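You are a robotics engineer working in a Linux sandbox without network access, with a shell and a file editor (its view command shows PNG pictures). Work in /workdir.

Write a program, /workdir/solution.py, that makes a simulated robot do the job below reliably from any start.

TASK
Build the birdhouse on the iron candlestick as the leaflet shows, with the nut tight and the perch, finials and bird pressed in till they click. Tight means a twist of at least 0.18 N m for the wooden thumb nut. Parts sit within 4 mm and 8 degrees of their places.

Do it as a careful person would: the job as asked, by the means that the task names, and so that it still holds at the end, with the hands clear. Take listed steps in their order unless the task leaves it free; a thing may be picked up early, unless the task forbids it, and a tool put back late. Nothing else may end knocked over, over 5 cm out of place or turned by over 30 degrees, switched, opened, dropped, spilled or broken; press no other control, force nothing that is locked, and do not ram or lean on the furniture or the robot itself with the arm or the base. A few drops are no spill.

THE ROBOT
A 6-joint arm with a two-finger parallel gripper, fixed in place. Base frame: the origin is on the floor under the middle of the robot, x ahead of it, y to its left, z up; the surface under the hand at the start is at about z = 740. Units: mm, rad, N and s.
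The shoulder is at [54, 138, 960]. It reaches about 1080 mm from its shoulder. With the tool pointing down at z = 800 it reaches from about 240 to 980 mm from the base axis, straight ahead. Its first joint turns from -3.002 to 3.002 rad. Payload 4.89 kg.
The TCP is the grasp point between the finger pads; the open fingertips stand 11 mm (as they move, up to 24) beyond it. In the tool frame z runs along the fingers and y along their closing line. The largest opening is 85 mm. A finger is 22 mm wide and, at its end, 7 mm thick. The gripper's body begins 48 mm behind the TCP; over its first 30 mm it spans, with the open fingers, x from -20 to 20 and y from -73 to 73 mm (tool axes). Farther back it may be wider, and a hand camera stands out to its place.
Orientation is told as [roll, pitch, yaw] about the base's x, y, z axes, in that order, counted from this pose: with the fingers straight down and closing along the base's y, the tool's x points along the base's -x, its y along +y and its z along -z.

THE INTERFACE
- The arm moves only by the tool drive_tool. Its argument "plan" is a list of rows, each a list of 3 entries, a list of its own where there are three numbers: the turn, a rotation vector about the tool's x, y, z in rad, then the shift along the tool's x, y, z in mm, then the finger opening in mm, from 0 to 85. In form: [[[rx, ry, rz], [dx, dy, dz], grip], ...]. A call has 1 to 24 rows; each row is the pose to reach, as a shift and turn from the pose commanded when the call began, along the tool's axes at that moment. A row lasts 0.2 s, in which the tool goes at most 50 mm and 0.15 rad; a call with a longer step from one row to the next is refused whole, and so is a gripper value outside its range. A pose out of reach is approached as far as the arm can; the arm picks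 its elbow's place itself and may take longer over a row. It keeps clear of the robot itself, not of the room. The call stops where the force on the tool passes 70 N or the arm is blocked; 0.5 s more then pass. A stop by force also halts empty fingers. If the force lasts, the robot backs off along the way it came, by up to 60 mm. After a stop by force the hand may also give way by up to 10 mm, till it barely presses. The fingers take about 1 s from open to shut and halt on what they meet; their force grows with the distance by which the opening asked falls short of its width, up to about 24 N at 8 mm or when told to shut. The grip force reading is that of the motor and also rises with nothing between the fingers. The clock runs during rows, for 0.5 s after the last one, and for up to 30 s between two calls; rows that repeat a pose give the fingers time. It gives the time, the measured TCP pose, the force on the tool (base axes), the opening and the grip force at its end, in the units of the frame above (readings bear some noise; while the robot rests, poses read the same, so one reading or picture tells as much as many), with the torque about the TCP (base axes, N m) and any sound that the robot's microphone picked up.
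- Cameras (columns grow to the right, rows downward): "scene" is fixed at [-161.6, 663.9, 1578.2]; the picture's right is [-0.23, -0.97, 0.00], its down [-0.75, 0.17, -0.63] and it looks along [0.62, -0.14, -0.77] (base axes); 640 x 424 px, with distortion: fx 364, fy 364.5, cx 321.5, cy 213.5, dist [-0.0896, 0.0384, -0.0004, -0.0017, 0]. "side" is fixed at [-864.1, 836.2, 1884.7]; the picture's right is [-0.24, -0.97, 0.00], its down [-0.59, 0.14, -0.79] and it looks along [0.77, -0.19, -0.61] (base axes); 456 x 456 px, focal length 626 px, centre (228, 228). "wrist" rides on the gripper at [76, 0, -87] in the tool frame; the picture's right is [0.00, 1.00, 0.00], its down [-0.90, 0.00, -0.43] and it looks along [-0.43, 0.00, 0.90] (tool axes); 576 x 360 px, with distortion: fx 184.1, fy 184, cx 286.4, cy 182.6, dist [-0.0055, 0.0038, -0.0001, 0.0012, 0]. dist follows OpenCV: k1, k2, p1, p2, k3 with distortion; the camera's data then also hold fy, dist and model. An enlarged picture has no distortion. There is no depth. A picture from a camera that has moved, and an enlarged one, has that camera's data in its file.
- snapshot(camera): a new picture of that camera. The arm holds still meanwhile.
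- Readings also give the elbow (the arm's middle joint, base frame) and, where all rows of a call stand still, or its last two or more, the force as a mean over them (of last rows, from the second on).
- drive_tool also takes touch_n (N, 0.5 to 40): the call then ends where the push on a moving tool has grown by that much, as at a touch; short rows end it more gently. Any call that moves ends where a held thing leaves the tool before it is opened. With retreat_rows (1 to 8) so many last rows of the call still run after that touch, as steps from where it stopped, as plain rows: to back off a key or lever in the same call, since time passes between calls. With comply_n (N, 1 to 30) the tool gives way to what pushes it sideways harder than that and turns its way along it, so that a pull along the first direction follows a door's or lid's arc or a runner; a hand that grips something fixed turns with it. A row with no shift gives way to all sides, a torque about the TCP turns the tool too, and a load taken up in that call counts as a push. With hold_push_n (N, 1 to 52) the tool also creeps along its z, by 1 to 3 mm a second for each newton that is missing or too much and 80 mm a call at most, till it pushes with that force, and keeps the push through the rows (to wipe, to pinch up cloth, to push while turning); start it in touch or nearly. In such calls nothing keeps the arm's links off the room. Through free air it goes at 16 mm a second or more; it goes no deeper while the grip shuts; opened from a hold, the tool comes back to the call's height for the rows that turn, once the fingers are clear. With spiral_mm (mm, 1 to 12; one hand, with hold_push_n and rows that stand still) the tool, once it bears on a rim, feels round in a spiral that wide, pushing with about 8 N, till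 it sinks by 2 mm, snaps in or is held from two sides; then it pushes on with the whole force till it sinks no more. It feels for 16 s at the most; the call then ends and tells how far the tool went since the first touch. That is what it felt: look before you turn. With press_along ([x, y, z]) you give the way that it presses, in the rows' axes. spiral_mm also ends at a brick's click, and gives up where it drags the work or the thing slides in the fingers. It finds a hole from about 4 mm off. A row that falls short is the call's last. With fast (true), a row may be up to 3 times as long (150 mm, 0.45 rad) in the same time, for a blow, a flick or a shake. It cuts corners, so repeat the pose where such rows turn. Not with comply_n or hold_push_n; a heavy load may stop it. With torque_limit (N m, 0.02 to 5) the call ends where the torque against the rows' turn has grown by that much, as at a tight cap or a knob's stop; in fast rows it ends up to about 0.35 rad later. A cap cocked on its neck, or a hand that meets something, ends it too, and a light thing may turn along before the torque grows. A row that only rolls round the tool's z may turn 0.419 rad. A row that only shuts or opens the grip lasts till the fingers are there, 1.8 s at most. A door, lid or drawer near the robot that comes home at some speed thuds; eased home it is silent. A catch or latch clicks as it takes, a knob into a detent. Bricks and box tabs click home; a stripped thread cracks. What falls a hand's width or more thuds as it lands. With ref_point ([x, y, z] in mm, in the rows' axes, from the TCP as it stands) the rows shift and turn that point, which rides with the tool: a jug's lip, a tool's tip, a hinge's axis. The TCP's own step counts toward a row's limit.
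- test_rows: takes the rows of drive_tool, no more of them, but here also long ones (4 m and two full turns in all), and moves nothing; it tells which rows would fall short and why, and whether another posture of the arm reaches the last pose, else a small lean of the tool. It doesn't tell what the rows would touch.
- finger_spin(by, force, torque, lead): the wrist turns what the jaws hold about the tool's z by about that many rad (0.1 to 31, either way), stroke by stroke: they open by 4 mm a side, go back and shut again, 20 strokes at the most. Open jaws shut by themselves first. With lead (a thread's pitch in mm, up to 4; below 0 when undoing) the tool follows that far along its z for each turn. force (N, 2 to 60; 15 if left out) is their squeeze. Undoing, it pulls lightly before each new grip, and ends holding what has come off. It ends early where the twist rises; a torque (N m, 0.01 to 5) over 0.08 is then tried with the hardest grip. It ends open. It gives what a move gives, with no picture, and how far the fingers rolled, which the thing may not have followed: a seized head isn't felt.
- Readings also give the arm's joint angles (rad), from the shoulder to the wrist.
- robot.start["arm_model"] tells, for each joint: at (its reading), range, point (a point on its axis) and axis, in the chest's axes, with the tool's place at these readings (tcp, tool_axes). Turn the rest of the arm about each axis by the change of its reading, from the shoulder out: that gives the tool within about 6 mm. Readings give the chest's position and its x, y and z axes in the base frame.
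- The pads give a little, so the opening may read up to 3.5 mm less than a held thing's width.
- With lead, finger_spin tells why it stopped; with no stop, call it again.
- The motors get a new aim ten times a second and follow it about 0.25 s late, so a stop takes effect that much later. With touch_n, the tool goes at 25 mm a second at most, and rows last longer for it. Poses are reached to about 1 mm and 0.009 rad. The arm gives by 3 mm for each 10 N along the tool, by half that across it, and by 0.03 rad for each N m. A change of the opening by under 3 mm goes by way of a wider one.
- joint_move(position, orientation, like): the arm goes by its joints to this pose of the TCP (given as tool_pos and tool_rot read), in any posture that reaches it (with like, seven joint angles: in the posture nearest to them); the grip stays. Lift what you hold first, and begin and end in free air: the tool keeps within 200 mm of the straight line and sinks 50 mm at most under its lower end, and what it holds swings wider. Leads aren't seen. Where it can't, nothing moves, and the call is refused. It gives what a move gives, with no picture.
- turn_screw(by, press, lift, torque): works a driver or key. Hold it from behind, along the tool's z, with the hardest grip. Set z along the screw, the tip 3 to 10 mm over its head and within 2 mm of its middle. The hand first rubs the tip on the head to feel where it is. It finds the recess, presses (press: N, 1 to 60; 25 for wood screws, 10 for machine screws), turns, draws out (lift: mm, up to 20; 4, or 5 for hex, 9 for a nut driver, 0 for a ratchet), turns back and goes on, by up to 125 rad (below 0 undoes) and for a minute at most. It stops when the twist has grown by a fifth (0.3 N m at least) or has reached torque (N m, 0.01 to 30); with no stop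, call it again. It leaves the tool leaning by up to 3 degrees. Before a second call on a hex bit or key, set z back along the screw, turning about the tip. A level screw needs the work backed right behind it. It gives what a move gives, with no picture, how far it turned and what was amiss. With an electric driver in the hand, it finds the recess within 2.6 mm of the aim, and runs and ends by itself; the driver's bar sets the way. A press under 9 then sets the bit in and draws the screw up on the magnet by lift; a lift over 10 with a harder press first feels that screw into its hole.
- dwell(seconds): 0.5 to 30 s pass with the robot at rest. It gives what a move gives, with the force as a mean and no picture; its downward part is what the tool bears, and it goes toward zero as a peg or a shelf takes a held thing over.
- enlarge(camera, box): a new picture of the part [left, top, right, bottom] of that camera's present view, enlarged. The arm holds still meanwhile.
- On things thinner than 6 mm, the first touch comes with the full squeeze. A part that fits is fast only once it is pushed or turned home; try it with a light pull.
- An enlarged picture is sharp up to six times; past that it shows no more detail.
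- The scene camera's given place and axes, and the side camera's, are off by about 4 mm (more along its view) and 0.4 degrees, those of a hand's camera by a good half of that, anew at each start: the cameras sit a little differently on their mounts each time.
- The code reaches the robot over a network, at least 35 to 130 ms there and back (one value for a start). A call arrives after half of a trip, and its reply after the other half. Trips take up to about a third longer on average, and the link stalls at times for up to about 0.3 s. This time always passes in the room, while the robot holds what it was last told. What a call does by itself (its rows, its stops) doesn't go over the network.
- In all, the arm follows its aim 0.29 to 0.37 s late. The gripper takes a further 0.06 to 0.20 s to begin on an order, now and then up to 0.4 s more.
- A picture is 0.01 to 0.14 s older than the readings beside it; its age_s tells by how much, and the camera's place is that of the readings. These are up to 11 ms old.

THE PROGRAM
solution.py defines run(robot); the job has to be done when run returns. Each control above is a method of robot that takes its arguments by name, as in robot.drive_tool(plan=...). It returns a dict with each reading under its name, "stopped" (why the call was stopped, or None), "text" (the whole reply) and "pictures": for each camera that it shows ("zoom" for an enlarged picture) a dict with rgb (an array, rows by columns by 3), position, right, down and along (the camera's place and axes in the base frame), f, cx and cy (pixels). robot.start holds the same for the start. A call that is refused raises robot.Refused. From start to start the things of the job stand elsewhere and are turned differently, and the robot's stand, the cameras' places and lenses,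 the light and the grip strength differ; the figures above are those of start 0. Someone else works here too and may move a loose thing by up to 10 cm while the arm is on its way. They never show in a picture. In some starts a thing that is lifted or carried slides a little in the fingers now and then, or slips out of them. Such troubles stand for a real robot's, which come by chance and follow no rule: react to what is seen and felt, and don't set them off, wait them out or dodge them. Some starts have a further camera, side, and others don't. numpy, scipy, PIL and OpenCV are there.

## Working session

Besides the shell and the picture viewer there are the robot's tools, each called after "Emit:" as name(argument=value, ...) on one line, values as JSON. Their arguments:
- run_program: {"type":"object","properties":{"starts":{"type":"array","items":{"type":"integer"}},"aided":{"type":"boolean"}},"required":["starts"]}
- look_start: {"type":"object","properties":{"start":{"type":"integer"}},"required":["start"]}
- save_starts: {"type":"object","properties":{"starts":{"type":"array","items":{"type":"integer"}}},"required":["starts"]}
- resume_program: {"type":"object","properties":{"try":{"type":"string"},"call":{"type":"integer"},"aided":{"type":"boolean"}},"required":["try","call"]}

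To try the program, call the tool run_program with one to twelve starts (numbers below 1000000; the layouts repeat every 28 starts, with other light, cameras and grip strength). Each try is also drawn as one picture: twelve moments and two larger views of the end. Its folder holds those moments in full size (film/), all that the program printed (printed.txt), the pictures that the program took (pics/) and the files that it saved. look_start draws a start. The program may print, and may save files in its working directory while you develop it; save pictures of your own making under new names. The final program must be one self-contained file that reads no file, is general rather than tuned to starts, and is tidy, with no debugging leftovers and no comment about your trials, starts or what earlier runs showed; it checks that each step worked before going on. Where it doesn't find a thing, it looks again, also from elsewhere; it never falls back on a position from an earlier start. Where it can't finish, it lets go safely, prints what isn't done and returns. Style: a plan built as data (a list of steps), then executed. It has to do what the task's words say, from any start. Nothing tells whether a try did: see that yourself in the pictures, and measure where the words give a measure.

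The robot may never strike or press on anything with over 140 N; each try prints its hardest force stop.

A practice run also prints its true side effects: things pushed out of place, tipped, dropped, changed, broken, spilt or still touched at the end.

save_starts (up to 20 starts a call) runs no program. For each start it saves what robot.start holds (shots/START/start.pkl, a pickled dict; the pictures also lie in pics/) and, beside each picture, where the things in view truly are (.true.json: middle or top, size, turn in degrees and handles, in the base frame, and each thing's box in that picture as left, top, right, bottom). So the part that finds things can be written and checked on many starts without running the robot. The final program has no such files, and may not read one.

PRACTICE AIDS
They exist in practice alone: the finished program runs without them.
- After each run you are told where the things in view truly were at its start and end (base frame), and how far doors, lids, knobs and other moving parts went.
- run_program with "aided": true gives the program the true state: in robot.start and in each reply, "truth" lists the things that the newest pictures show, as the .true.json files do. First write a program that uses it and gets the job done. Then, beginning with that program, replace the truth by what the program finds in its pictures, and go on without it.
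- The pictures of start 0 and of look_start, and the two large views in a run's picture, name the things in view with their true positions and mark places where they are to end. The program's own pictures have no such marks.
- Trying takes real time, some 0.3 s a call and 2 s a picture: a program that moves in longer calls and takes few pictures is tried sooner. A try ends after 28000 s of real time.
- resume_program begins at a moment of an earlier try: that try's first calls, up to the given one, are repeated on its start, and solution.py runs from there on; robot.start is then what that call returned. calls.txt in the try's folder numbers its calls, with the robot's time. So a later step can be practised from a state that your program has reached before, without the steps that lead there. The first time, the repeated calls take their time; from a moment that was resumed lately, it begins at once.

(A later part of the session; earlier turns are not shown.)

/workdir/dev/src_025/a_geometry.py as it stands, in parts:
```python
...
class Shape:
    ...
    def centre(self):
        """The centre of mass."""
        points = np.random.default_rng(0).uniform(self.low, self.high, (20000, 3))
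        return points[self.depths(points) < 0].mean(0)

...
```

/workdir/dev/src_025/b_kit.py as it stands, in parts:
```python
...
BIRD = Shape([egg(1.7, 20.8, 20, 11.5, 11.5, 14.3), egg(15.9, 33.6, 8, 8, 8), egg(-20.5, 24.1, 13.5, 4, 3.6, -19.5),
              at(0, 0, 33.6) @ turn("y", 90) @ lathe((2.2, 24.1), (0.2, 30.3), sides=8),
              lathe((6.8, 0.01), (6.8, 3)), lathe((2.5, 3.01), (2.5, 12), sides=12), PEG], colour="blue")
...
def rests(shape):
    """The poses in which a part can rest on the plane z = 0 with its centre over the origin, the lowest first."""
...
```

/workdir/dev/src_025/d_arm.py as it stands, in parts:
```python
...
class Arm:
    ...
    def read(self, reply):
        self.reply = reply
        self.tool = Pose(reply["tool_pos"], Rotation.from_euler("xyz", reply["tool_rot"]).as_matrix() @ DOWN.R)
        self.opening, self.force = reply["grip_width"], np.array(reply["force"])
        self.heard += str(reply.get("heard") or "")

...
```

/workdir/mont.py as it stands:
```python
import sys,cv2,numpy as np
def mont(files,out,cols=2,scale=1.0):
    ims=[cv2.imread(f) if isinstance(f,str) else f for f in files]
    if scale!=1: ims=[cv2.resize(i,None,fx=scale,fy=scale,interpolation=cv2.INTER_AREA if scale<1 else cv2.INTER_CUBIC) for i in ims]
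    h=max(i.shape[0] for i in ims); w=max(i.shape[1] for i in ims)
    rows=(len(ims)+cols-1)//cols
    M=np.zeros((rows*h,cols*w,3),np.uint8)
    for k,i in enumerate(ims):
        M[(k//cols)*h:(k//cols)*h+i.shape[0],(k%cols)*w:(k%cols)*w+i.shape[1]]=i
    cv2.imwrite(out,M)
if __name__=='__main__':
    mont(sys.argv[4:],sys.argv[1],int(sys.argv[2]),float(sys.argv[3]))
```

```bash
cd /workdir; sed -n 330,620p src/f_build.py; cat dev/x3.py
```

```text
        self.go([back_off(tool.moved(Z * 6), 40), back_off(tool.moved(Z * 6), 20)], 12)
        if not self.go([tool.moved(Z * 6)], 5, touch_n=4) and self.go([tool.moved(-Z * 5)], 2, touch_n=3):
            force = 4 if thing.shape in GRASPS else 10
            self.go([arm.aim.moved(way)], 4, hold_push_n=force, press_along=(-tool.R[2]).tolist())
            for moved in self.scene.group(thing):
                moved.pose = moved.pose.moved((arm.tool.p - tool.p) * (1, 1, 0))
        above = np.r_[arm.aim.p[:2], max(arm.aim.p[2], tool.p[2]) + 8]
        self.go([Pose(above, tool.R), back_off(Pose(above, tool.R), 65)], 12)

    def pick(self, part, move):
        """Grasps a part and draws it out of its spot."""
        arm, grasp, stance = self.arm, move.grasp, move.stance
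        arm.grip = move.opening

        def tool():
            return part.pose @ stance.lean @ stance.same @ grasp.tool

        self.travel(back_off(tool(), 65))
        planned = tool()
        if not self.locate(part) or (planned.inverse() @ tool()).angle() > 8:
            raise Trouble(f"the {part.name} has been moved")
        self.go([back_off(tool(), 40), back_off(tool(), 18)], 20)
        planned = tool()
        blocked = self.go([planned], 5, touch_n=6) and math.dist(arm.tool.p, planned.p) > 2.5
        if not blocked:
            level = at(*part.pose.p, part.pose.yaw())
            self.adopt([part], [self.match([part], [self.look([part])], (1.5, 1.5, 0.3, 2, 1, 1.5), 3, frame=level)])
            blocked = math.dist(tool().p, planned.p) > 5
        for _ in range(3):
            if not blocked and math.dist(tool().p, arm.tool.p) > 1:
                self.go([tool()], 5)
        if not blocked:
            arm.set_grip(0)
        if blocked or not (-4.5 < arm.opening - grasp.width < 2.5 if move.spot else arm.opening > 3):
            self.scene.misses[(part.name, grasp) if move.spot else part.name] += 1
            self.withdraw(move.opening)
            self.lost = part
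            raise Trouble(f"the {part.name} could not be grasped")
        source, offset = self.scene.source(part), (tool().inverse() @ arm.tool).p * (1, 0, 1)
        self.held, self.grasp = part, replace(grasp, tool=stance.same @ grasp.tool @ Pose(offset))
        self.scene.spots.pop(part.name, None)
        out = arm.aim.moved(self.scene.way_out(source, stance.lean) * (source.depth + 4))
        self.go([out, drawn_in(out.moved(Z * 8))], 6)

    def withdraw(self, opening, distance=60):
        self.held = None
        self.arm.set_grip(opening)
        self.go([back_off(self.arm.aim, d) for d in (20, distance)], 15)

    def line_up(self, spots):
        """Carries the part to just before the first of the spots that suits the grasp as it is.

        Returns that spot, the part's pose in it and the way out of it.
        """
        scene, part = self.scene, self.held

        def choose():
            for spot in itertools.chain(spots, scene.stations(part)):
                stance = scene.stance(part, spot, self.grasp, RELEASE_GAP, 0.3)
                if stance.lean:
                    goal = scene.pose_of(spot) @ stance.lean @ stance.same
                    out = scene.way_out(spot, stance.lean)
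                    return spot, goal, out, drawn_in((goal @ self.grasp.tool).moved(out * (spot.depth + 14)))
            raise Trouble(f"the {part.name} sits askew in the fingers")

        for _ in range(6):
            spot, goal, out, hover = choose()
            base = scene.things.get(spot.base)
            if base:
                self.travel(self.lookout(scene.group(base), hover))
                if not self.locate(base) or math.dist(choose()[3].p, hover.p) > 30:
                    continue
                hover = choose()[3]
            self.travel(hover)
            if self.has_slid():
                continue
            if base and self.shown_from(hover, scene.group(base)) > 100:
                self.refine(base)
            if math.dist(choose()[3].p, hover.p) < 8:
                return choose()[:3]
        raise Trouble(f"the {part.name} could not be lined up")

    def refine(self, base):
        """Corrects the pose of what a part is about to go into; a gable or the roof has some play of its own."""
        things = self.scene.group(base)
        view = self.look(things)
        self.adopt(things, [self.match(things, [view], (2, 2, 0.3, 0.1, 0.1, 1), 3)], SURE)
        if base.shape in (FRONT_GABLE, ROOF):
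            self.adopt([base], [self.match([base], [self.look([base])], (1, 1, 0.3, 1.5, 0.5, 1), 2)], SURE)

    def set(self, spot, goal, out, short=0.0):
        """Slides the part into its spot by touch, or to a little short of that; where it catches, tries aside."""
        def left():
            return (self.held.pose.p - goal.p) @ out

        for nudge in NUDGES:
            self.go([(goal @ at(*nudge) @ self.grasp.tool).moved(out * (spot.depth + 6))], 8)
            before, touched = math.inf, False
            while short + 2 < left() < before - 0.5:
                before, way = left(), left() - short if short else left() + 5
                touched = self.go([self.arm.aim.moved(-out * way)], 1.2 if way < 35 else 2, touch_n=5)
            if left() <= short + 3 and (touched or short):
                return
            self.go([self.arm.aim.moved(out * (spot.depth + 6 - left()))], 6)
            if not touched:
                break
        self.go([drawn_in(self.arm.aim.moved(out * 10))], 10)
        raise Trouble(f"the {self.held.name} does not go in")

    def screw(self, spot, goal, out):
        """Sets the nut on the stud and spins it tight."""
        tool = (goal @ self.grasp.tool).moved(out * spot.depth)
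        self.go([tool.moved(out * 4)], 8)
        self.go([tool.moved(-out * 4)], 2, touch_n=4)
        nut, self.held = self.held, None
        for _ in range(5):
            self.arm.spin(by=31, force=15, torque=0.25, lead=1.25)
            if self.arm.reply["stopped"]:
                break
        if "torque" not in (self.arm.reply["stopped"] or ""):
            self.lost = nut
            self.withdraw(self.arm.opening)
            raise Trouble("the nut does not come tight")

    def click(self, spot, goal, out):
        """Sets a peg in its hole and presses till it clicks. A gable leans back as it is pressed: the peg goes along."""
        arm, base = self.arm, self.scene.things[spot.base]
        level = base.shape is FRONT_GABLE

        def leaning(degrees):
            return about(base.pose @ at(y=6), turn("x", math.degrees(math.asin(out[2])) - degrees)) if level else Pose()

        def presses_home(lean, start):
            for depth in np.arange(0, 7.5 if level else 12, 1.2):
                self.go([leaning(lean) @ start.moved(-out * depth)], 2)
                if "snap" in arm.heard or "click" in arm.heard:
                    return True
                if arm.force @ out > (5 if level else 20):
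                    return False

        arm.heard = ""
        self.set(spot, goal, out, 2.5)
        start = arm.aim
        if any(presses_home(lean, start) for lean in GABLE_LEANS):
            if level:
                self.go([leaning(0) @ goal @ self.grasp.tool], 2)
            return
        self.go([start, start.moved(out * (spot.depth + 12))], 4)
        raise Trouble(f"the {self.held.name} does not click")

    def lay_down(self):
        """Lowers the part in the hand onto a free place of the table and lets it go."""
        arm, part = self.arm, self.held
        lowest = min(part.corners()[:, 2].min(), hand_at(arm.tool, arm.opening).corners()[:, 2].min())
        shift = self.scene.free_place(part) + 30 * Z - np.r_[part.middle()[:2], lowest]
        poses = [(about(Pose(part.middle()), at(yaw=yaw)) @ arm.aim).moved(shift) for yaw in range(0, 360, 30)]
        above = min(poses, key=lambda pose: posture_cost(pose) + (arm.aim.inverse() @ pose).angle() / 200
                    - self.scene.room(pose.moved(-25 * Z), arm.opening + 16, self.obstacles(), 5, self.load()))
        self.travel(above)
        self.go([above.moved(-50 * Z)], 3, touch_n=4)
        self.lost = part
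        self.withdraw(min(85, arm.opening + APPROACH_GAP))

    def check(self, part, spot):
        """Looks whether the part sits in its spot."""
        part.pose = self.scene.pose_of(spot)
        spread, view = (0.7, 0.7, 3, 0.1, 0.1, 0.1) if part.shape is NUT else (2, 2, 1, 3, 2, 2), self.look([part])
        seen = self.adopt([part], [self.match([part], [view], spread, reach) for reach in (3, 7)])
        return seen and self.scene.sits_in(part, spot)

    # -- following the plan

    def get_ready(self):
        for _ in range(3):
            try:
                self.calibrate(self.survey())
                return
            except Trouble as trouble:
                last = trouble
        raise last

    def parts_for(self, step):
        """The parts that would do for a step: one that has left its place first, then the nearest."""
        return sorted((t for t in self.scene.others(*self.built.values()) if t.shape is step.shape),
                      key=lambda t: (self.scene.spots.get(t.name) is HOMES.get(t.name), polar(t.pose.p)[0]))

    def choose_move(self, step):
        """Which part to pick up, how, and where to take it. What the hand cannot get at is dragged nearer first."""
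        scene, parts = self.scene, self.parts_for(step)
        move, carrier = scene.next_move(parts[0], step.spot), scene.carrier(parts[0])
        if (not move or move.grasp.shallow) and carrier.shape in (GABLE_RACK, WALL_RACK):
            how = not self.shifts[carrier.name] and scene.nearer(carrier)
            if how:
                self.drag(carrier, *how)
                self.locate(carrier)
                move = scene.next_move(parts[0], step.spot)
        for part in parts if scene.is_vacant(step.spot) else parts[:1]:
            move = (move or (part is not parts[0] and scene.next_move(part, step.spot))
                    or scene.next_move(part, step.spot, RELEASE_GAP, 0.5))
            if move:
                return part, move
        part = parts[0]
        self.shifts[part.name] += 1
        if self.shifts[part.name] > SHIFTS:
            raise Failure(f"the hand cannot get at the {part.name}")
        move = carrier is part and not scene.misses[part.name] and scene.rough_move(part)
        if move:
            return part, move
        how = carrier is part and scene.into_the_open(part)
        if how:
            self.drag(part, *how)
        self.lost, scene.misses[part.name] = part, 0
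        raise Trouble(f"the hand cannot get at the {part.name}")

    def do(self, step):
        """Takes a part to its spot, by as many moves as that needs, till it is seen to sit there."""
        scene = self.scene
        if step.shape is FLOOR:
            self.face_robot(scene.things[step.spot.base])
        part = self.parts_for(step)[0]
        choices, fastened, last = [], False, Trouble(f"the {part.name} does not stay in its place")
        for _ in range(ATTEMPTS):
            try:
                if self.held and not choices:
                    self.lay_down()
                if self.lost:
                    self.recover(step.spot)
                spot = scene.spots.get(part.name)
                if (spot is step.spot and step.finish == "set") or (fastened and spot and spot.pose is step.spot.pose):
                    self.built[step] = part
                    return
                if not self.held:
                    (part, move), fastened = self.choose_move(step), False
                    choices = [[move.spot, step.spot], [move.spot, step.spot], []] if move.spot else []
                    self.pick(part, move)
                if not choices:
                    continue
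                wanted = choices.pop(0)
                self.examine()
                spot, goal, out = self.line_up(wanted)
                finish = step.finish if spot is step.spot else "set"
                getattr(self, finish)(spot, goal, out)
                fastened = finish != "set"
                self.withdraw(max(self.arm.grip, self.grasp.opening(RELEASE_GAP)))
                if self.check(part, spot):
                    scene.spots[part.name] = spot
                else:
                    self.lost = part
            except Trouble as trouble:
                last = trouble
        raise last

    def inspect(self):
        """Looks at the finished house from several sides. Returns the steps whose parts are not seen in their places."""
        scene, house = self.scene, self.scene.group(self.built[PLAN[0]])
        views, amiss = list(itertools.islice(self.scans(house[0].pose @ (150 * Z), 110), 3)), []
        self.adopt(house, [self.match(house, views, (3, 3, 0.3, 0.1, 0.1, 2), 3)])
        for step, part in self.built.items():
            if sum(len(view.shown(part, house)) for view in views) > 0.3 * len(part.shape.points):
                seen = self.adopt([part], [self.match([part], views, (2, 2, 2, 2, 2, 2), 3)], FAINT)
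                shift, angle = misplacement(part, scene.pose_of(step.spot))
                if not seen or shift > 4 or angle > 8:
                    amiss.append(step)
        return amiss

    def stand_clear(self):
        if self.held:
            self.lay_down()
        self.go(rise(self.arm.aim, self.scene.table + 380), 30)

    def face_robot(self, candlestick):
        """Of the four ways that the house can sit on the square boss, chooses the one with its front to the robot."""
        candlestick.pose = max((candlestick.pose @ at(yaw=a) for a in (0, 90, 180, 270)),
                               key=lambda pose: pose.R[:, 1] @ outward(pose.p))


def run(robot):
    builder = Builder(robot)
    try:
        builder.get_ready()
        for step in PLAN:
            builder.do(step)
        undone = builder.inspect()
    except (Trouble, Failure, robot.Refused) as trouble:
        print(f"Stopped: {trouble}.")
        undone = [step for step in PLAN if step not in builder.built]
    try:
        builder.stand_clear()
    except (Trouble, robot.Refused) as trouble:
        print(f"The hand is not clear: {trouble}.")
    print("Not done: " + ", ".join(step.label for step in undone) + "." if undone else "The birdhouse is built.")


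# ---- practice only: let parts go on purpose, to exercise the recovery
_ARMED = {}
_follow = Arm.follow
def _chaos(self, waypoints, stride=45.0, **options):
    b = _B[0]
    if not (b.held and 'left' in _ARMED) or options:
        return _follow(self, waypoints, stride, **options)
    poses = [self.aim]
    for goal in waypoints:
        start = poses[-1]; n = max(1, math.ceil(math.dist(start.p, goal.p) / stride))
        poses += [start.towards(goal, (k + 1) / n) for k in range(n)]
    run_ = np.cumsum([math.dist(a.p, c.p) for a, c in zip(poses, poses[1:])])
    if run_[-1] < _ARMED['left']:
        _ARMED['left'] -= run_[-1]
        return _follow(self, waypoints, stride)
    k = int(np.searchsorted(run_, _ARMED.pop('left')))
    if k: _follow(self, poses[1:k + 1], stride)
    self.grip = min(85, self.opening + (6 if b.grasp.slotted else 12))
    _follow(self, poses[k + 1:k + 3] + [poses[min(k + 2, len(poses) - 1)]] * 2, stride)
    t = f'LET GO {b.held.name} at {(self.tool.p - Z * 740).round()}'; log(t); print(f'#{_CALLS[0]}', t)
    self.reply = dict(self.reply, stopped='the held thing left the tool')
    return 'left'
Arm.follow = _chaos
_wrap(Builder, 'set', lambda *a: _ARMED.clear()); _wrap(Builder, 'screw', lambda *a: _ARMED.clear())
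def run(robot):
    rng = np.random.default_rng(int(abs(np.sum(robot.start['pictures']['scene']['position'])) * 10) + SEED)
    b = Builder(Spy(robot)); failed = set()
    try:
        b.get_ready()
        for k, p in CHAOS:
            step = PLAN[k]
            if failed & {0} or (k in (4, 6, 13, 14, 16) and failed & {2, 3}) or (k > 13 and 13 in failed):
                if k in (1, 13): continue
                step = Step('home', step.shape, replace(HOMES[b.parts_for(step)[0].name])); PLAN.append(step); p = 1
            _ARMED.clear(); t0 = _time.time(); dropped = rng.random() < p
            if dropped: _ARMED['left'] = rng.uniform(24, 60) if rng.random() < 0.45 or step.label == 'home' else rng.uniform(100, 480)
            try:
                b.do(step)
                if dropped: print(f'#{_CALLS[0]} DONE', k, 'real %.0f' % (_time.time() - t0))
            except (Trouble, Failure) as e:
                print(f'#{_CALLS[0]} FAILED', k, e); failed.add(k)
                if b.held: b.lay_down()
                b.built[step] = b.lost or b.parts_for(step)[0]; b.lost = None
        b.stand_clear()
    except Exception: print(_tb.format_exc()[-500:])
    print('calls', _CALLS[0], 'real %.0f' % (_time.time() - _T0))
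SEED = 1
CHAOS = [(0, .25), (1, .3), (2, .4), (3, .4), (4, .7), (6, .6), (7, .6), (13, .3), (14, .7), (16, .7)]
```

```bash
cd /workdir; cat dev/log.py dev/res.py dev/off.py; ls runs/025_start1 | head -30; grep -n "LET GO" runs/025_start*/log.txt
```

```text
# ---- dev logging
import traceback as _tb, sys as _sys
_LOG = open('log.txt', 'w'); _CALLS = [0]; _CAP = [3300]; _T0 = _time.time()
def log(*a): print(*a, file=_LOG, flush=True)
class Spy:
    def __init__(s, r): s.r, s.start, s.Refused = r, r.start, r.Refused
    def __getattr__(s, n):
        def call(**k):
            if _time.time() - _T0 > _CAP[0]: raise SystemError('real time cap')
            d = getattr(s.r, n)(**k); _CALLS[0] += 1
            if n not in ('enlarge', 'dwell') or d.get('heard'):
                o = {a: b for a, b in k.items() if a != 'plan'}
                log(f"    #{_CALLS[0]} t{d['time_s']} {n[:5]} {len(k.get('plan', []))} {o or ''} p{d['tool_pos']} F{d['force']} w{d['grip_width']}", (d['stopped'] or '')[:60], d.get('heard') or '', d['text'][-330:] if 'spiral_mm' in k else '')
            return d
        return call
def _pp(P): return ' '.join('%.1f' % v for v in P.p) + ' / ' + ' '.join('%.1f' % v for v in np.degrees(P.rotvec()))
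def _wrap(cls, name, before=None, after=None):
    f = getattr(cls, name)
    def g(self, *a, **k):
        c = before(self, *a, **k) if before else None
        try: r = f(self, *a, **k)
        except Trouble as e:
            if not getattr(e, 'told', 0): e.told = 1; log('  !!', name, type(e).__name__, e); print(f'#{_CALLS[0]}', name, type(e).__name__, e)
            raise
        if after: after(self, r, c, *a, **k)
        return r
    setattr(cls, name, g)
_LAST = {}
def _m(self, r, c, things, views, *a, **k): _LAST['views'] = views
_wrap(Builder, 'match', after=_m)
def _ab(self, things, matches, least=FAIR): return things[0].pose
def _aa(self, r, c, things, matches, least=FAIR):
    for v in _LAST.get('views', []):
        if v.rgb.shape[1] < 1000: show(v, things, self.scene.others(*things), _sys._getframe(2).f_code.co_name + '_' + things[0].name + ('' if r else '_FAIL'))
    log(f'  v{_N[0]} {_sys._getframe(2).f_code.co_name} {things[0].name}', 'ok' if r else 'FAIL', ' '.join('%.2f' % m[0] for m in matches[:1] + sorted(matches[1:], key=lambda m: -m[0])[:4]), '|', _pp(c.inverse() @ things[0].pose))
_wrap(Builder, 'adopt', _ab, _aa)
_VIEWS = []
def _la(self, r, c, *a, **k):
    _pk.dump((r.rgb, r.focal, r.centre, (r.camera.p, r.camera.R), (r.hand.pose.p, r.hand.pose.R), self.arm.opening, _state(self)), open(f'w{_CALLS[0]:04d}.pkl', 'wb'))
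def _state(b):
    t = lambda P: (P.p, P.R)
    return dict(W={n: t(x.pose) for n, x in b.scene.things.items()}, spots={n: s and (s.base, t(s.pose), s.depth, s.play) for n, s in b.scene.spots.items()}, table=b.scene.table, mount=t(b.arm.mount), aim=t(b.arm.aim), grip=b.arm.grip,
                held=b.held and b.held.name, lost=b.lost and b.lost.name, grasp=b.grasp and (t(b.grasp.tool), b.grasp.width, b.grasp.cost, b.grasp.shallow), snug=b.snug, shifts=b.shifts, fixed=t(b.arm.fixed), built={PLAN.index(s): x.name for s, x in b.built.items()}, bearing=b.bearing, area=b.scene.area)
def restore(b, st):
    shapes = {n: s for g in GROUPS for n, s, p in g}
    b.scene.things = {n: Thing(n, shapes[n], Pose(*p)) for n, p in st['W'].items()}
    b.scene.spots = {n: Spot(s[0], Pose(*s[1]), *s[2:]) for n, s in st['spots'].items() if s}
    b.scene.table, b.arm.mount, b.arm.aim, b.arm.grip, b.bearing, b.scene.area = st['table'], Pose(*st['mount']), Pose(*st['aim']), st['grip'], st['bearing'], st['area']
    T = b.scene.things
    b.snug, b.shifts = st.get('snug', 0.5), st.get('shifts', collections.Counter())
    if 'fixed' in st: b.arm.fixed = Pose(*st['fixed'])
    b.held, b.lost, b.grasp, b.built = T.get(st['held']), T.get(st['lost']), st['grasp'] and Grasp(Pose(*st['grasp'][0]), *st['grasp'][1:]), {PLAN[i]: T[n] for i, n in st['built'].items()}
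_wrap(Builder, 'look', after=_la); _wrap(Builder, 'overview', after=_la)
def _sv(self, r, c): cv2.imwrite('survey.jpg', overlay(r, self.scene.others(), s=1)[::-1, ::-1])
_wrap(Builder, 'survey', after=_sv)
_wrap(Builder, 'calibrate', after=lambda self, r, c, *a: log('  mount', _pp(CAMERA_MOUNT.inverse() @ self.arm.mount), 'table %.1f' % self.scene.table, 'fixed', _pp(_LAST['fixed'].inverse() @ self.arm.fixed)))
def _pb(self, part, move):
    z, y = (part.pose @ move.stance.same @ move.grasp.tool).R[:, 2], (part.pose @ move.stance.same @ move.grasp.tool).R[:, 1]
    log(f'PICK {part.name} -> {move.spot.base if move.spot else 'ROUGH'} cost {move.cost:.1f} off {math.degrees(math.acos(min(1, -z[2]))):.0f} lean {math.degrees(math.asin(y[2])):.0f} w{move.grasp.width:.0f} play {move.stance.lean.angle():.0f} real {_time.time() - _T0:.0f}')
_wrap(Builder, 'pick', _pb)
for _n in ('screw', 'travel', 'examine', 'locate', 'choose_move', 'lay_down'): _wrap(Builder, _n)
def _ra(self, r, c, goal):
    sp = self.scene.spots.get(c.name); t = f"found {c.name} at {c.middle().round()} up {c.pose.R[2].round(2)} in {sp and sp.base}"; log('RECOVERED', t); print(f'#{_CALLS[0]}', t)
_wrap(Builder, 'recover', before=lambda self, goal: (log('RECOVER', self.lost.name, _pp(self.lost.pose)), self.lost)[1], after=_ra)
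_wrap(Builder, 'drag', before=lambda self, t, tool, way: (log('DRAG', t.name, way.round(), 'off %.0f' % math.degrees(math.acos(min(1, -tool.R[2, 2])))), print(f'#{_CALLS[0]} drag', t.name, way[:2].round())))
_wrap(Builder, 'snugness', after=lambda self, r, c, view: log('  snug %.2f of %.2f' % (r, self.snug)))
def _sl(self, r, c, points, margin=12.0, camera='wrist'):
    if camera == 'scene': _pk.dump((r.rgb, r.focal, r.centre, (r.camera.p, r.camera.R), (r.hand.pose.p, r.hand.pose.R), self.opening, _state(_B[0])), open(f's{_CALLS[0]:04d}.pkl', 'wb'))
_B = []
_wrap(Builder, '__init__', after=lambda self, *a: (_B.clear(), _B.append(self), _LAST.update(fixed=self.arm.fixed)))
_wrap(Arm, 'look', after=_sl)
_wrap(Builder, 'line_up', after=lambda self, r, c, *a: log('  lined up for', r[0].base))
_wrap(Builder, 'check', after=lambda self, r, c, part, spot: log('  check', r, '%.1f %.1f' % misplacement(part, self.scene.pose_of(spot))))
for _n in ('set', 'click'): _wrap(Builder, _n, after=lambda self, r, c, spot, goal, *a: log('  left', _pp(goal.inverse() @ self.held.pose)))
_go = Builder.go
def _g(self, *a, **k):
    try: return _go(self, *a, **k)
    except Trouble as e:
        _pk.dump(_state(self), open(f'drop_{_CALLS[0]}.pkl', 'wb')); raise
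Builder.go = _g
def _db(self, step): _pk.dump(_state(self), open(f'step{PLAN.index(step):02d}_{_CALLS[0]}.pkl', 'wb')); log('STEP', PLAN.index(step), 'call', _CALLS[0])
_wrap(Builder, 'do', _db)
_run = run
def run(robot):
    try: _run(Spy(robot))
    except Exception: print(_tb.format_exc()[-700:])
    print('calls', _CALLS[0], 'real %.0f' % (_time.time() - _T0))


# ---- resume helper
def resumed(robot, trial, state):
    start = int(trial.split('start')[1])
    st = _pk.load(open(f'/workdir/runs/{trial}/{state}', 'rb'))
    st = st[-1] if isinstance(st, tuple) else st
    pics = _pk.load(open(f'/workdir/shots/{start}/start.pkl', 'rb'))['pictures'] if _os.path.exists(f'/workdir/shots/{start}') else _pk.load(open(f'/workdir/runs/{trial}/pics.pkl', 'rb'))
    spy = Spy(robot); spy.start = dict(robot.start, pictures=pics)
    b = Builder(spy); restore(b, st)
    b.arm.aim = b.arm.tool
    if b.held: b.held.pose = b.arm.tool @ b.grasp.tool.inverse()
    return b
def run(robot):
    try: experiment(robot)
    except (Trouble, Failure) as e: print('GAVE UP', e)
    except Exception: print(_tb.format_exc()[-900:])
    print('calls', _CALLS[0], 'real %.0f' % (_time.time() - _T0))
import glob,sys,pickle
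sys.path.insert(0,'/workdir')
for f in sorted(glob.glob('/workdir/src/*.py'))+['/workdir/dev/harness.py']: exec(compile(open(f).read(),f,'exec'))
from mont import mont
def load(path):
    D=pickle.load(open(path,'rb'))
    return {k:[View(r,f,c,Pose(*cam),hand_at(Pose(*h),85)) for r,f,c,cam,h in vs] for k,vs in D.items()}
def old(p):
    T=Pose(*p['tool']); return View(p['rgb'],p['f'],(p['cx']-.5,p['cy']-.5),T@CAMERA_MOUNT,hand_at(T,p['w']))

class _B: pass
SHAPES = {n: s for g in GROUPS for n, s, p in g}
def load_w(path):
    rgb, f, c, cam, h, opening, st = pickle.load(open(path, 'rb'))
    view = View(rgb, f, c, Pose(*cam), hand_at(Pose(*h), opening))
    things = {n: Thing(n, SHAPES[n], Pose(*p)) for n, p in st['W'].items()}
    return view, things, st
def scene_of(st):
    sc = Scene(st['table']); sc.things = {n: Thing(n, SHAPES[n], Pose(*p)) for n, p in st['W'].items()}
    sc.spots = {n: s and Spot(s[0], Pose(*s[1]), *s[2:]) for n, s in st['spots'].items()}
    sc.area = st['area']
    return sc
calls.txt
drop_118.pkl
drop_423.pkl
drop_557.pkl
drop_712.pkl
drop_850.pkl
drop_937.pkl
film
film.png
log.txt
pics
printed.txt
s0010.pkl
s0045.pkl
s0076.pkl
s0391.pkl
s0466.pkl
s0521.pkl
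s0554.pkl
s0604.pkl
s0638.pkl
s0672.pkl
s0754.pkl
s0781.pkl
s0815.pkl
s0848.pkl
s0893.pkl
s0934.pkl
s1173.pkl
s1187.pkl
runs/025_start1/log.txt:110:LET GO back gable at [402. 854. 281.]
runs/025_start1/log.txt:290:LET GO front gable at [509. 758. 284.]
runs/025_start1/log.txt:410:LET GO wall 1 at [657. 555. 312.]
runs/025_start1/log.txt:550:LET GO picket 1 at [656. 325. 123.]
runs/025_start1/log.txt:673:LET GO finial 1 at [378. 689. 337.]
runs/025_start1/log.txt:748:LET GO bird at [420. 682. 245.]
runs/025_start10/log.txt:40:LET GO floor at [575. 714. 178.]
runs/025_start10/log.txt:191:LET GO nut at [531. 481. 109.]
runs/025_start10/log.txt:299:LET GO front gable at [472. 724. 269.]
runs/025_start10/log.txt:450:LET GO perch at [388. 685. 149.]
runs/025_start10/log.txt:743:LET GO finial 1 at [373. 647. 119.]
runs/025_start10/log.txt:811:LET GO bird at [269. 740. 122.]
runs/025_start11/log.txt:65:LET GO nut at [365. 529.  78.]
runs/025_start11/log.txt:197:LET GO wall 1 at [654. 472. 150.]
runs/025_start11/log.txt:424:LET GO bird at [220. 820. 121.]
runs/025_start12/log.txt:161:LET GO wall 1 at [650. 479. 152.]
runs/025_start12/log.txt:274:LET GO perch at [147. 755. 141.]
runs/025_start12/log.txt:402:LET GO roof at [599. 527. 360.]
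runs/025_start12/log.txt:634:LET GO finial 1 at [338. 648. 338.]
runs/025_start12/log.txt:743:LET GO bird at [373. 676. 246.]
runs/025_start13/log.txt:108:LET GO back gable at [405. 908. 210.]
runs/025_start13/log.txt:207:LET GO front gable at [480. 789. 238.]
runs/025_start13/log.txt:277:LET GO wall 1 at [617. 565. 307.]
runs/025_start13/log.txt:407:LET GO perch at [346. 704. 176.]
runs/025_start13/log.txt:479:LET GO picket 6 at [718. 264. 132.]
runs/025_start13/log.txt:579:LET GO finial 1 at [222. 793. 118.]
runs/025_start13/log.txt:647:LET GO bird at [294. 820. 122.]
runs/025_start4/log.txt:33:LET GO floor at [265. 617.  81.]
runs/025_start4/log.txt:132:LET GO back gable at [276. 864. 293.]
runs/025_start4/log.txt:563:LET GO wall 2 at [562. 582. 311.]
runs/025_start4/log.txt:710:LET GO picket 6 at [676. 308. 149.]
runs/025_start5/log.txt:85:LET GO nut at [182. 707.  78.]
runs/025_start5/log.txt:153:LET GO back gable at [330. 712. 230.]
runs/025_start5/log.txt:277:LET GO front gable at [464. 816. 238.]
runs/025_start5/log.txt:352:LET GO wall 2 at [555. 576. 202.]
```

```bash
cd /workdir; for s in 1 11 13; do echo == $s; sed -n '/LET GO bird/,$p' runs/025_start$s/log.txt | grep -v '^    #\|^  v' | cut -c1-170 | head -40; done
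```

```text
== 1
LET GO bird at [420. 682. 245.]
  !! travel Trouble the bird slipped out
RECOVER bird 412.3 677.6 950.9 / 5.9 12.9 89.1
RECOVERED found bird at [326. 739. 751.] up [ 0.15 -0.97  0.21] in None
PICK bird -> roof cost 6.0 off 15 lean -9 w63 play 0 real 2424
  !! pick Trouble the bird could not be grasped
RECOVER bird 311.7 732.8 747.7 / -71.9 44.8 -66.3
RECOVERED found bird at [326. 737. 750.] up [ 0.14 -0.97  0.22] in None
PICK bird -> roof cost 6.2 off 21 lean -8 w63 play 0 real 2519
  !! pick Trouble the bird could not be grasped
RECOVER bird 312.8 731.6 746.9 / -69.7 44.6 -67.7
RECOVERED found bird at [326. 734. 749.] up [ 0.14 -0.96  0.23] in None
PICK bird -> roof cost 7.1 off 20 lean 8 w63 play 0 real 2601
  !! pick Trouble the bird could not be grasped
RECOVER bird 312.0 727.6 746.3 / -70.6 44.7 -67.6
RECOVERED found bird at [327. 731. 751.] up [-0.13 -0.98  0.15] in None
PICK bird -> roof cost 7.6 off 11 lean 7 w63 play 0 real 2679
  !! pick Trouble the bird could not be grasped
RECOVER bird 313.9 725.0 748.7 / -64.9 55.7 -53.6
RECOVERED found bird at [328. 727. 751.] up [-0.17 -0.97  0.15] in None
PICK bird -> roof cost 8.7 off 25 lean 10 w63 play 0 real 2756
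  !! pick Trouble the bird could not be grasped
RECOVER bird 313.7 722.5 748.6 / -61.1 58.3 -55.1
RECOVERED found bird at [324. 724. 752.] up [ 0.15 -0.98 -0.1 ] in None
PICK bird -> None cost 6.4 off 11 lean -9 w14 play 0 real 2832
  snug 0.84 of 0.93
  snug 0.75 of 0.84
  lined up for None
  !! set Trouble the bird does not go in
  snug 0.77 of 0.84
  snug 0.76 of 0.77
  lined up for None
  left 0.1 0.3 -0.8 / 0.0 -0.1 -0.2
  check True 0.5 1.5
PICK bird -> roof cost 6.9 off 54 lean -3 w63 play 0 real 2894
  !! pick Trouble the bird could not be grasped
RECOVER bird 626.3 433.0 754.8 / -0.1 -135.6 113.1
RECOVERED found bird at [627. 430. 751.] up [ 0.21 -0.97 -0.08] in None
PICK bird -> None cost 6.7 off 13 lean 12 w14 play 0 real 2972
  snug 0.71 of 0.77
== 11
LET GO bird at [220. 820. 121.]
  !! travel Trouble the bird slipped out
RECOVER bird 218.8 818.4 825.3 / 0.2 -0.5 42.6
RECOVERED found bird at [217. 832. 773.] up [-0.16 -0.98  0.13] in None
PICK bird -> roof cost 5.7 off 12 lean 9 w63 play 0 real 1227
  !! pick Trouble the bird could not be grasped
RECOVER bird 227.2 822.0 771.2 / -81.8 -21.8 40.2
RECOVERED found bird at [214. 836. 772.] up [ 0.13 -0.97  0.18] in None
PICK bird -> roof cost 6.1 off 22 lean -7 w63 play 0 real 1320
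  !! pick Trouble the bird could not be grasped
RECOVER bird 227.2 828.5 769.4 / -68.2 -41.5 40.3
RECOVERED found bird at [200. 819. 775.] up [-0.07 -0.98 -0.19] in None
PICK bird -> None cost 6.4 off 11 lean 4 w14 play 0 real 1418
  snug 0.86 of 0.75
  snug 0.78 of 0.86
  lined up for None
  !! set Trouble the bird does not go in
  snug 0.67 of 0.86
  snug 0.73 of 0.67
  lined up for None
  left -1.5 2.3 0.2 / -0.1 0.2 -0.2
  check False 4.2 3.0
RECOVER bird 310.6 643.8 756.2 / -90.3 -44.1 34.4
RECOVERED found bird at [298. 652. 752.] up [ 0.18 -0.98 -0.09] in None
PICK bird -> None cost 6.2 off 12 lean -10 w14 play 0 real 1560
  snug 0.80 of 0.67
  snug 0.74 of 0.80
  lined up for None
  !! set Trouble the bird does not go in
  snug 0.80 of 0.80
  snug 0.81 of 0.80
  lined up for None
  left 1.8 3.1 -0.0 / 0.1 -0.1 0.0
  check True 1.8 2.4
PICK bird -> roof cost 6.3 off 41 lean -3 w63 play 0 real 1645
  !! pick Trouble the bird could not be grasped
RECOVER bird 311.8 646.5 755.8 / -91.3 -41.7 32.2
RECOVERED found bird at [310. 647. 751.] up [ 0.21 -0.97 -0.09] in None
PICK bird -> None cost 6.3 off 13 lean 12 w14 play 0 real 1730
  snug 0.72 of 0.80
== 13
LET GO bird at [294. 820. 122.]
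  !! travel Trouble the bird slipped out
RECOVER bird 291.9 819.4 825.9 / 0.0 -0.2 19.5
RECOVERED found bird at [373. 840. 753.] up [ 0.19  0.89 -0.41] in None
PICK bird -> ROUGH cost 0.0 off 0 lean -0 w54 play 0 real 1820
RECOVER bird 562.9 386.5 760.1 / 17.7 -133.9 -82.9
RECOVERED found bird at [560. 395. 754.] up [ 0.16  0.89 -0.42] in None
PICK bird -> None cost 6.5 off 27 lean 9 w14 play 0 real 1911
  snug 0.74 of 0.83
  snug 0.77 of 0.74
  lined up for None
  left 0.6 -0.5 -0.5 / 0.1 -0.2 0.0
  check True 1.9 3.1
PICK bird -> tray cost 6.0 off 41 lean 3 w63 play 0 real 1952
  !! pick Trouble the bird could not be grasped
RECOVER bird 540.8 411.0 755.2 / 94.1 34.8 34.9
RECOVERED found bird at [544. 408. 751.] up [ 0.19  0.98 -0.05] in None
PICK bird -> None cost 6.3 off 11 lean -11 w14 play 0 real 2033
  snug 0.73 of 0.74
  snug 0.78 of 0.73
  lined up for None
  left -0.8 -1.8 -1.2 / 0.1 0.0 -0.1
  check True 0.9 1.4
PICK bird -> tray cost 6.0 off 43 lean -2 w63 play 0 real 2076
  !! pick Trouble the bird could not be grasped
RECOVER bird 569.9 412.4 755.3 / 92.8 -46.6 -35.2
RECOVERED found bird at [560. 404. 752.] up [-0.05  0.99 -0.13] in None
PICK bird -> tray cost 6.2 off 39 lean 3 w63 play 0 real 2143
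  !! pick Trouble the bird could not be grasped
RECOVER bird 572.1 413.0 754.3 / 93.1 -38.0 -36.7
RECOVERED found bird at [563. 402. 752.] up [-0.05  0.99 -0.13] in None
PICK bird -> tray cost 6.9 off 39 lean -3 w63 play 0 real 2215
  !! pick Trouble the bird could not be grasped
RECOVER bird 574.1 411.6 754.3 / 93.1 -35.8 -35.9
RECOVERED found bird at [565. 401. 752.] up [-0.06  0.99 -0.12] in None
PICK bird -> tray cost 7.1 off 52 lean -3 w63 play 0 real 2293
  !! pick Trouble the bird could not be grasped
RECOVER bird 576.4 410.2 754.0 / 92.7 -33.7 -34.6
RECOVERED found bird at [568. 399. 752.] up [-0.06  0.99 -0.12] in None
PICK bird -> tray cost 7.8 off 39 lean 3 w63 play 0 real 2373
```

```bash
cd /workdir; ls runs/025_start1/*.jpg | tail -60 | tr '\n' ' '; cat > dev/p5.py <<'EOF'
exec(open('/workdir/dev/off.py').read())
print('centre', BIRD.centre.round(1), BIRD.low, BIRD.high)
for r in rests(BIRD):
    print('up', r.R[2].round(2), 'h', (r @ BIRD.centre)[2].round(1), 'peg tip z', (r @ (0,0,-11))[2].round(1), 'disc', (r @ (0,0,1.5))[2].round(1), 'body', (r @ (1.7,0,20.8))[2].round(1), 'head', (r@(15.9,0,33.6))[2].round(1), 'tail', (r@(-30,0,27))[2].round(1))
EOF
python3 dev/p5.py
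```

```text
runs/025_start1/v235_examine_bird.jpg runs/025_start1/v236_examine_bird.jpg runs/025_start1/v237_examine_bird.jpg runs/025_start1/v238_check_bird.jpg runs/025_start1/v239_locate_bird.jpg runs/025_start1/v240_pick_bird.jpg runs/025_start1/v241_pin_down_bird.jpg runs/025_start1/v242_pin_down_bird.jpg runs/025_start1/v243_pin_down_bird.jpg runs/025_start1/v244_pin_down_bird.jpg runs/025_start1/v245_settle_bird_FAIL.jpg runs/025_start1/v246_settle_bird_FAIL.jpg runs/025_start1/v247_settle_bird_FAIL.jpg runs/025_start1/v248_settle_bird_FAIL.jpg runs/025_start1/v249_locate_bird.jpg runs/025_start1/v250_pick_bird.jpg runs/025_start1/v251_examine_bird.jpg runs/025_start1/v252_examine_bird.jpg runs/025_start1/v253_check_bird.jpg runs/025_start1/v254_locate_bird.jpg runs/025_start1/v255_pick_bird_FAIL.jpg runs/025_start1/v256_pin_down_bird.jpg runs/025_start1/v257_pin_down_bird.jpg runs/025_start1/v258_pin_down_bird.jpg runs/025_start1/v259_pin_down_bird.jpg runs/025_start1/v260_settle_bird_FAIL.jpg runs/025_start1/v261_settle_bird_FAIL.jpg runs/025_start1/v262_settle_bird_FAIL.jpg runs/025_start1/v263_settle_bird_FAIL.jpg runs/025_start1/v264_locate_bird.jpg runs/025_start1/v265_pick_bird.jpg runs/025_start1/v266_examine_bird.jpg runs/025_start1/v267_examine_bird.jpg runs/025_start1/v268_check_bird.jpg runs/025_start1/v269_locate_bird.jpg runs/025_start1/v270_locate_bird.jpg runs/025_start1/v271_pick_bird.jpg runs/025_start1/v272_pin_down_bird.jpg runs/025_start1/v273_pin_down_bird.jpg runs/025_start1/v274_pin_down_bird.jpg runs/025_start1/v275_pin_down_bird.jpg runs/025_start1/v276_settle_bird_FAIL.jpg runs/025_start1/v277_settle_bird_FAIL.jpg runs/025_start1/v278_settle_bird_FAIL.jpg runs/025_start1/v279_settle_bird_FAIL.jpg runs/025_start1/v280_locate_bird.jpg runs/025_start1/v281_pick_bird.jpg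 runs/025_start1/v282_examine_bird.jpg runs/025_start1/v283_examine_bird.jpg runs/025_start1/v284_check_bird.jpg runs/025_start1/v285_locate_bird.jpg runs/025_start1/v286_pick_bird.jpg runs/025_start1/v287_pin_down_bird.jpg runs/025_start1/v288_pin_down_bird.jpg runs/025_start1/v289_pin_down_bird.jpg runs/025_start1/v290_pin_down_bird.jpg runs/025_start1/v291_settle_bird_FAIL.jpg runs/025_start1/v292_settle_bird_FAIL.jpg runs/025_start1/v293_settle_bird_FAIL.jpg runs/025_start1/v294_settle_bird_FAIL.jpg centre [ 2.4  0.1 21. ] [-33.28 -11.35 -11.  ] [30.3  11.35 41.49]
up [ 0.05 -0.98 -0.19] h 11.0 peg tip z 17.1 disc 14.7 body 11.1 head 9.4 tail 8.4
up [ 0.05  0.98 -0.19] h 11.2 peg tip z 17.1 disc 14.7 body 11.1 head 9.4 tail 8.4
up [-0.12 -0.96  0.24] h 11.3 peg tip z 3.8 disc 6.9 body 11.4 head 12.9 tail 16.7
up [-0.12  0.96  0.24] h 11.5 peg tip z 3.8 disc 6.9 body 11.4 head 12.9 tail 16.7
```

```bash
cd /workdir; sed -n '/LET GO bird/,$p' runs/025_start1/log.txt | cut -c1-170 | sed -n 1,75p
```

```text
LET GO bird at [420. 682. 245.]
  !! travel Trouble the bird slipped out
RECOVER bird 412.3 677.6 950.9 / 5.9 12.9 89.1
    #938 t1949.3 drive 4  p[419.7, 682.5, 1072.9] F[-0.1, -0.6, -0.5] w84.9   
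    #939 t1951.4 drive 7  p[408.1, 664.4, 1073.5] F[-1.6, 0.2, 0.4] w84.9   
    #942 t1955.3 drive 10  p[441.7, 615.9, 1073.5] F[-0.4, -0.2, -0.1] w84.9   
    #943 t1956.2 drive 1  p[440.5, 615.9, 1066.0] F[0.7, 0.1, -0.9] w84.9   
    #946 t1962.0 drive 19  p[350.0, 663.0, 1066.0] F[0.4, -0.1, -0.8] w84.9   
    #949 t1975.1 drive 9  p[332.3, 755.0, 1065.3] F[0.0, 0.8, -0.4] w84.9   
    #950 t1977.1 drive 6  p[331.6, 756.0, 934.0] F[0.7, 0.3, -0.4] w84.9   
    #953 t1979.2 drive 1  p[331.7, 755.8, 935.4] F[-0.2, 0.1, -0.4] w84.9   
    #954 t1981.7 drive 9  p[332.7, 725.7, 935.5] F[0.0, -0.8, -0.5] w84.9   
    #957 t1987.2 drive 18  p[312.6, 732.8, 935.5] F[0.4, 0.5, -0.8] w84.9   
    #958 t1988.2 drive 1  p[312.5, 732.9, 935.3] F[-0.1, 0.0, -0.6] w84.9   
    #961 t1990.7 drive 3  p[311.6, 733.6, 1009.5] F[-0.2, 0.6, -0.8] w84.9   
    #962 t1993.7 drive 11  p[517.5, 710.9, 1008.1] F[0.3, -0.2, 0.1] w84.9   
  v173 pin_down bird ok 0.64 0.64 0.48 0.44 0.42 | -0.3 -1.2 0.2 / -0.9 0.2 -0.8
  v177 settle bird FAIL  | 0.0 0.0 0.0 / 0.0 0.0 0.0
  v181 pin_down tray ok 0.54 0.52 | -0.2 0.1 0.3 / -0.1 0.0 0.0
RECOVERED found bird at [326. 739. 751.] up [ 0.15 -0.97  0.21] in None
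PICK bird -> roof cost 6.0 off 15 lean -9 w63 play 0 real 2424
    #965 t2009.6 drive 12  p[320.9, 749.8, 1008.5] F[-0.6, -0.2, -0.1] w78.7   
    #966 t2011.9 drive 8  p[320.5, 749.4, 831.1] F[0.5, -0.1, 0.5] w78.7   
  v182 locate bird ok 0.67 0.69 | -0.0 0.0 -0.1 / 0.0 -0.1 0.0
    #969 t2014.7 drive 4  p[331.1, 745.3, 784.1] F[0.3, 0.1, -0.2] w78.7   
    #970 t2016.2 drive 4 {'touch_n': 6} p[335.3, 744.6, 766.8] F[0.6, 0.2, 0.9] w78.7   
  v183 pick bird ok 0.67 | -0.3 0.0 0.0 / -0.9 0.5 0.5
    #973 t2019.6 drive 1  p[335.2, 744.6, 766.9] F[-0.2, 0.7, 0.2] w57.5   
    #974 t2021.0 drive 1  p[335.2, 744.6, 767.0] F[0.5, -0.1, -0.4] w79.5   
    #975 t2022.7 drive 5  p[321.1, 749.0, 825.1] F[0.4, 0.5, -0.3] w79.5   
  !! pick Trouble the bird could not be grasped
RECOVER bird 311.7 732.8 747.7 / -71.9 44.8 -66.3
    #976 t2025.5 drive 10  p[321.9, 748.9, 1072.8] F[0.2, 0.2, 0.9] w85.1   
    #977 t2028.2 drive 10  p[320.8, 726.1, 1073.1] F[-0.5, -0.8, 0.6] w85.1   
    #980 t2032.1 drive 10  p[359.4, 680.8, 1073.0] F[0.4, 1.2, 0.2] w85.1   
    #981 t2033.1 drive 1  p[359.4, 680.8, 1066.1] F[-0.5, 0.5, -0.3] w85.1   
    #984 t2038.8 drive 19  p[263.3, 715.2, 1066.6] F[0.2, 0.1, 0.1] w85.1   
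    #985 t2039.8 drive 1  p[263.3, 715.4, 1066.3] F[0.1, 0.0, 0.2] w85.1   
    #988 t2052.9 drive 9  p[332.7, 754.4, 1065.4] F[0.0, 0.0, -0.4] w85.1   
    #989 t2055.0 drive 6  p[332.1, 754.5, 934.5] F[-0.7, 0.1, -0.4] w85.1   
    #992 t2057.1 drive 1  p[332.1, 754.5, 934.8] F[-0.2, -0.4, 0.5] w85.1   
    #993 t2059.7 drive 9  p[333.5, 723.7, 933.5] F[0.4, -0.7, 0.1] w85.1   
    #996 t2061.8 drive 1  p[333.4, 723.8, 933.6] F[0.5, 0.9, 0.7] w85.1   
    #997 t2066.1 drive 18  p[313.1, 732.3, 934.9] F[-0.4, 0.1, -0.3] w85.1   
    #1000 t2068.6 drive 3  p[313.0, 732.2, 1007.8] F[-0.1, 0.1, 0.5] w85.1   
    #1001 t2071.6 drive 11  p[516.8, 709.3, 1009.8] F[0.5, 1.0, 0.8] w85.1   
  v187 pin_down bird ok 0.60 0.58 0.57 0.44 0.40 | -0.3 -1.2 0.1 / -0.5 0.6 -2.8
  v191 settle bird FAIL  | 0.0 0.0 0.0 / -0.0 -0.0 0.0
RECOVERED found bird at [326. 737. 750.] up [ 0.14 -0.97  0.22] in None
PICK bird -> roof cost 6.2 off 21 lean -8 w63 play 0 real 2519
    #1004 t2087.8 drive 11  p[343.8, 728.4, 1008.3] F[0.1, -0.5, -0.2] w79.2   
    #1005 t2090.1 drive 8  p[353.3, 756.5, 829.2] F[-1.0, -0.8, 0.8] w79.2   
  v192 locate bird ok 0.68 0.68 | -0.0 0.0 0.1 / -0.0 0.0 -0.0
    #1008 t2093.0 drive 4  p[341.3, 745.4, 785.3] F[-0.2, 0.4, 0.2] w79.2   
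    #1009 t2094.5 drive 4 {'touch_n': 6} p[337.2, 742.6, 769.4] F[0.1, -0.2, 0.4] w79.2   
  v193 pick bird ok 0.75 | -0.4 0.1 0.5 / 0.2 0.5 0.1
    #1012 t2097.9 drive 1  p[337.5, 742.7, 769.7] F[-0.6, 0.2, 2.7] w57.6   
    #1013 t2099.2 drive 1  p[337.2, 742.8, 768.6] F[-0.3, -0.2, 0.2] w79.5   
    #1014 t2101.0 drive 5  p[353.7, 754.8, 824.4] F[0.1, -0.5, -0.5] w79.5   
  !! pick Trouble the bird could not be grasped
RECOVER bird 312.8 731.6 746.9 / -69.7 44.6 -67.7
    #1015 t2103.8 drive 10  p[332.6, 701.6, 1072.0] F[-0.3, 0.4, 0.0] w85.2   
    #1016 t2107.9 drive 17  p[321.7, 723.3, 1073.5] F[-0.1, 0.2, 0.9] w85.2   
    #1019 t2111.8 drive 10  p[359.9, 679.0, 1072.3] F[0.7, 1.0, -0.2] w85.2   
    #1020 t2112.9 drive 1  p[360.0, 679.1, 1066.4] F[0.2, -1.1, -0.2] w85.2   
    #1023 t2118.6 drive 19  p[263.3, 714.6, 1066.3] F[1.5, -0.3, 0.0] w85.2   
    #1024 t2119.5 drive 1  p[263.5, 714.7, 1066.3] F[0.3, -0.4, -0.1] w85.2   
    #1027 t2131.7 drive 9  p[332.9, 749.8, 1066.4] F[0.4, 0.6, 0.5] w85.2   
    #1028 t2133.6 drive 6  p[333.1, 749.5, 936.0] F[0.4, -0.7, -0.8] w85.2   
    #1031 t2135.8 drive 1  p[333.0, 749.5, 936.0] F[0.1, -0.6, 0.7] w85.2   
    #1032 t2138.3 drive 9  p[333.2, 720.8, 935.7] F[0.4, -0.2, 0.2] w85.2   
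    #1035 t2143.8 drive 18  p[312.6, 728.1, 935.8] F[0.8, -0.4, 0.7] w85.2   
    #1038 t2146.3 drive 3  p[312.6, 727.9, 1009.8] F[-0.4, -0.6, -0.3] w85.2   
    #1039 t2149.4 drive 11  p[517.9, 704.8, 1009.0] F[0.4, -0.2, -0.1] w85.2   
  v197 pin_down bird ok 0.69 0.65 0.64 0.45 0.39 | -1.8 1.1 -0.1 / 0.8 1.3 1.3
```

```bash
cd /workdir; ls runs/025_start1/v*pick_bird*.jpg | head -8; python3 mont.py /tmp/m.png 3 0.8 $(ls runs/025_start1/v*pick_bird*.jpg | sed -n 2,10p)
```

```text
runs/025_start1/v167_pick_bird.jpg
runs/025_start1/v183_pick_bird.jpg
runs/025_start1/v193_pick_bird.jpg
runs/025_start1/v203_pick_bird.jpg
runs/025_start1/v213_pick_bird.jpg
runs/025_start1/v223_pick_bird.jpg
runs/025_start1/v233_pick_bird.jpg
runs/025_start1/v240_pick_bird.jpg
```

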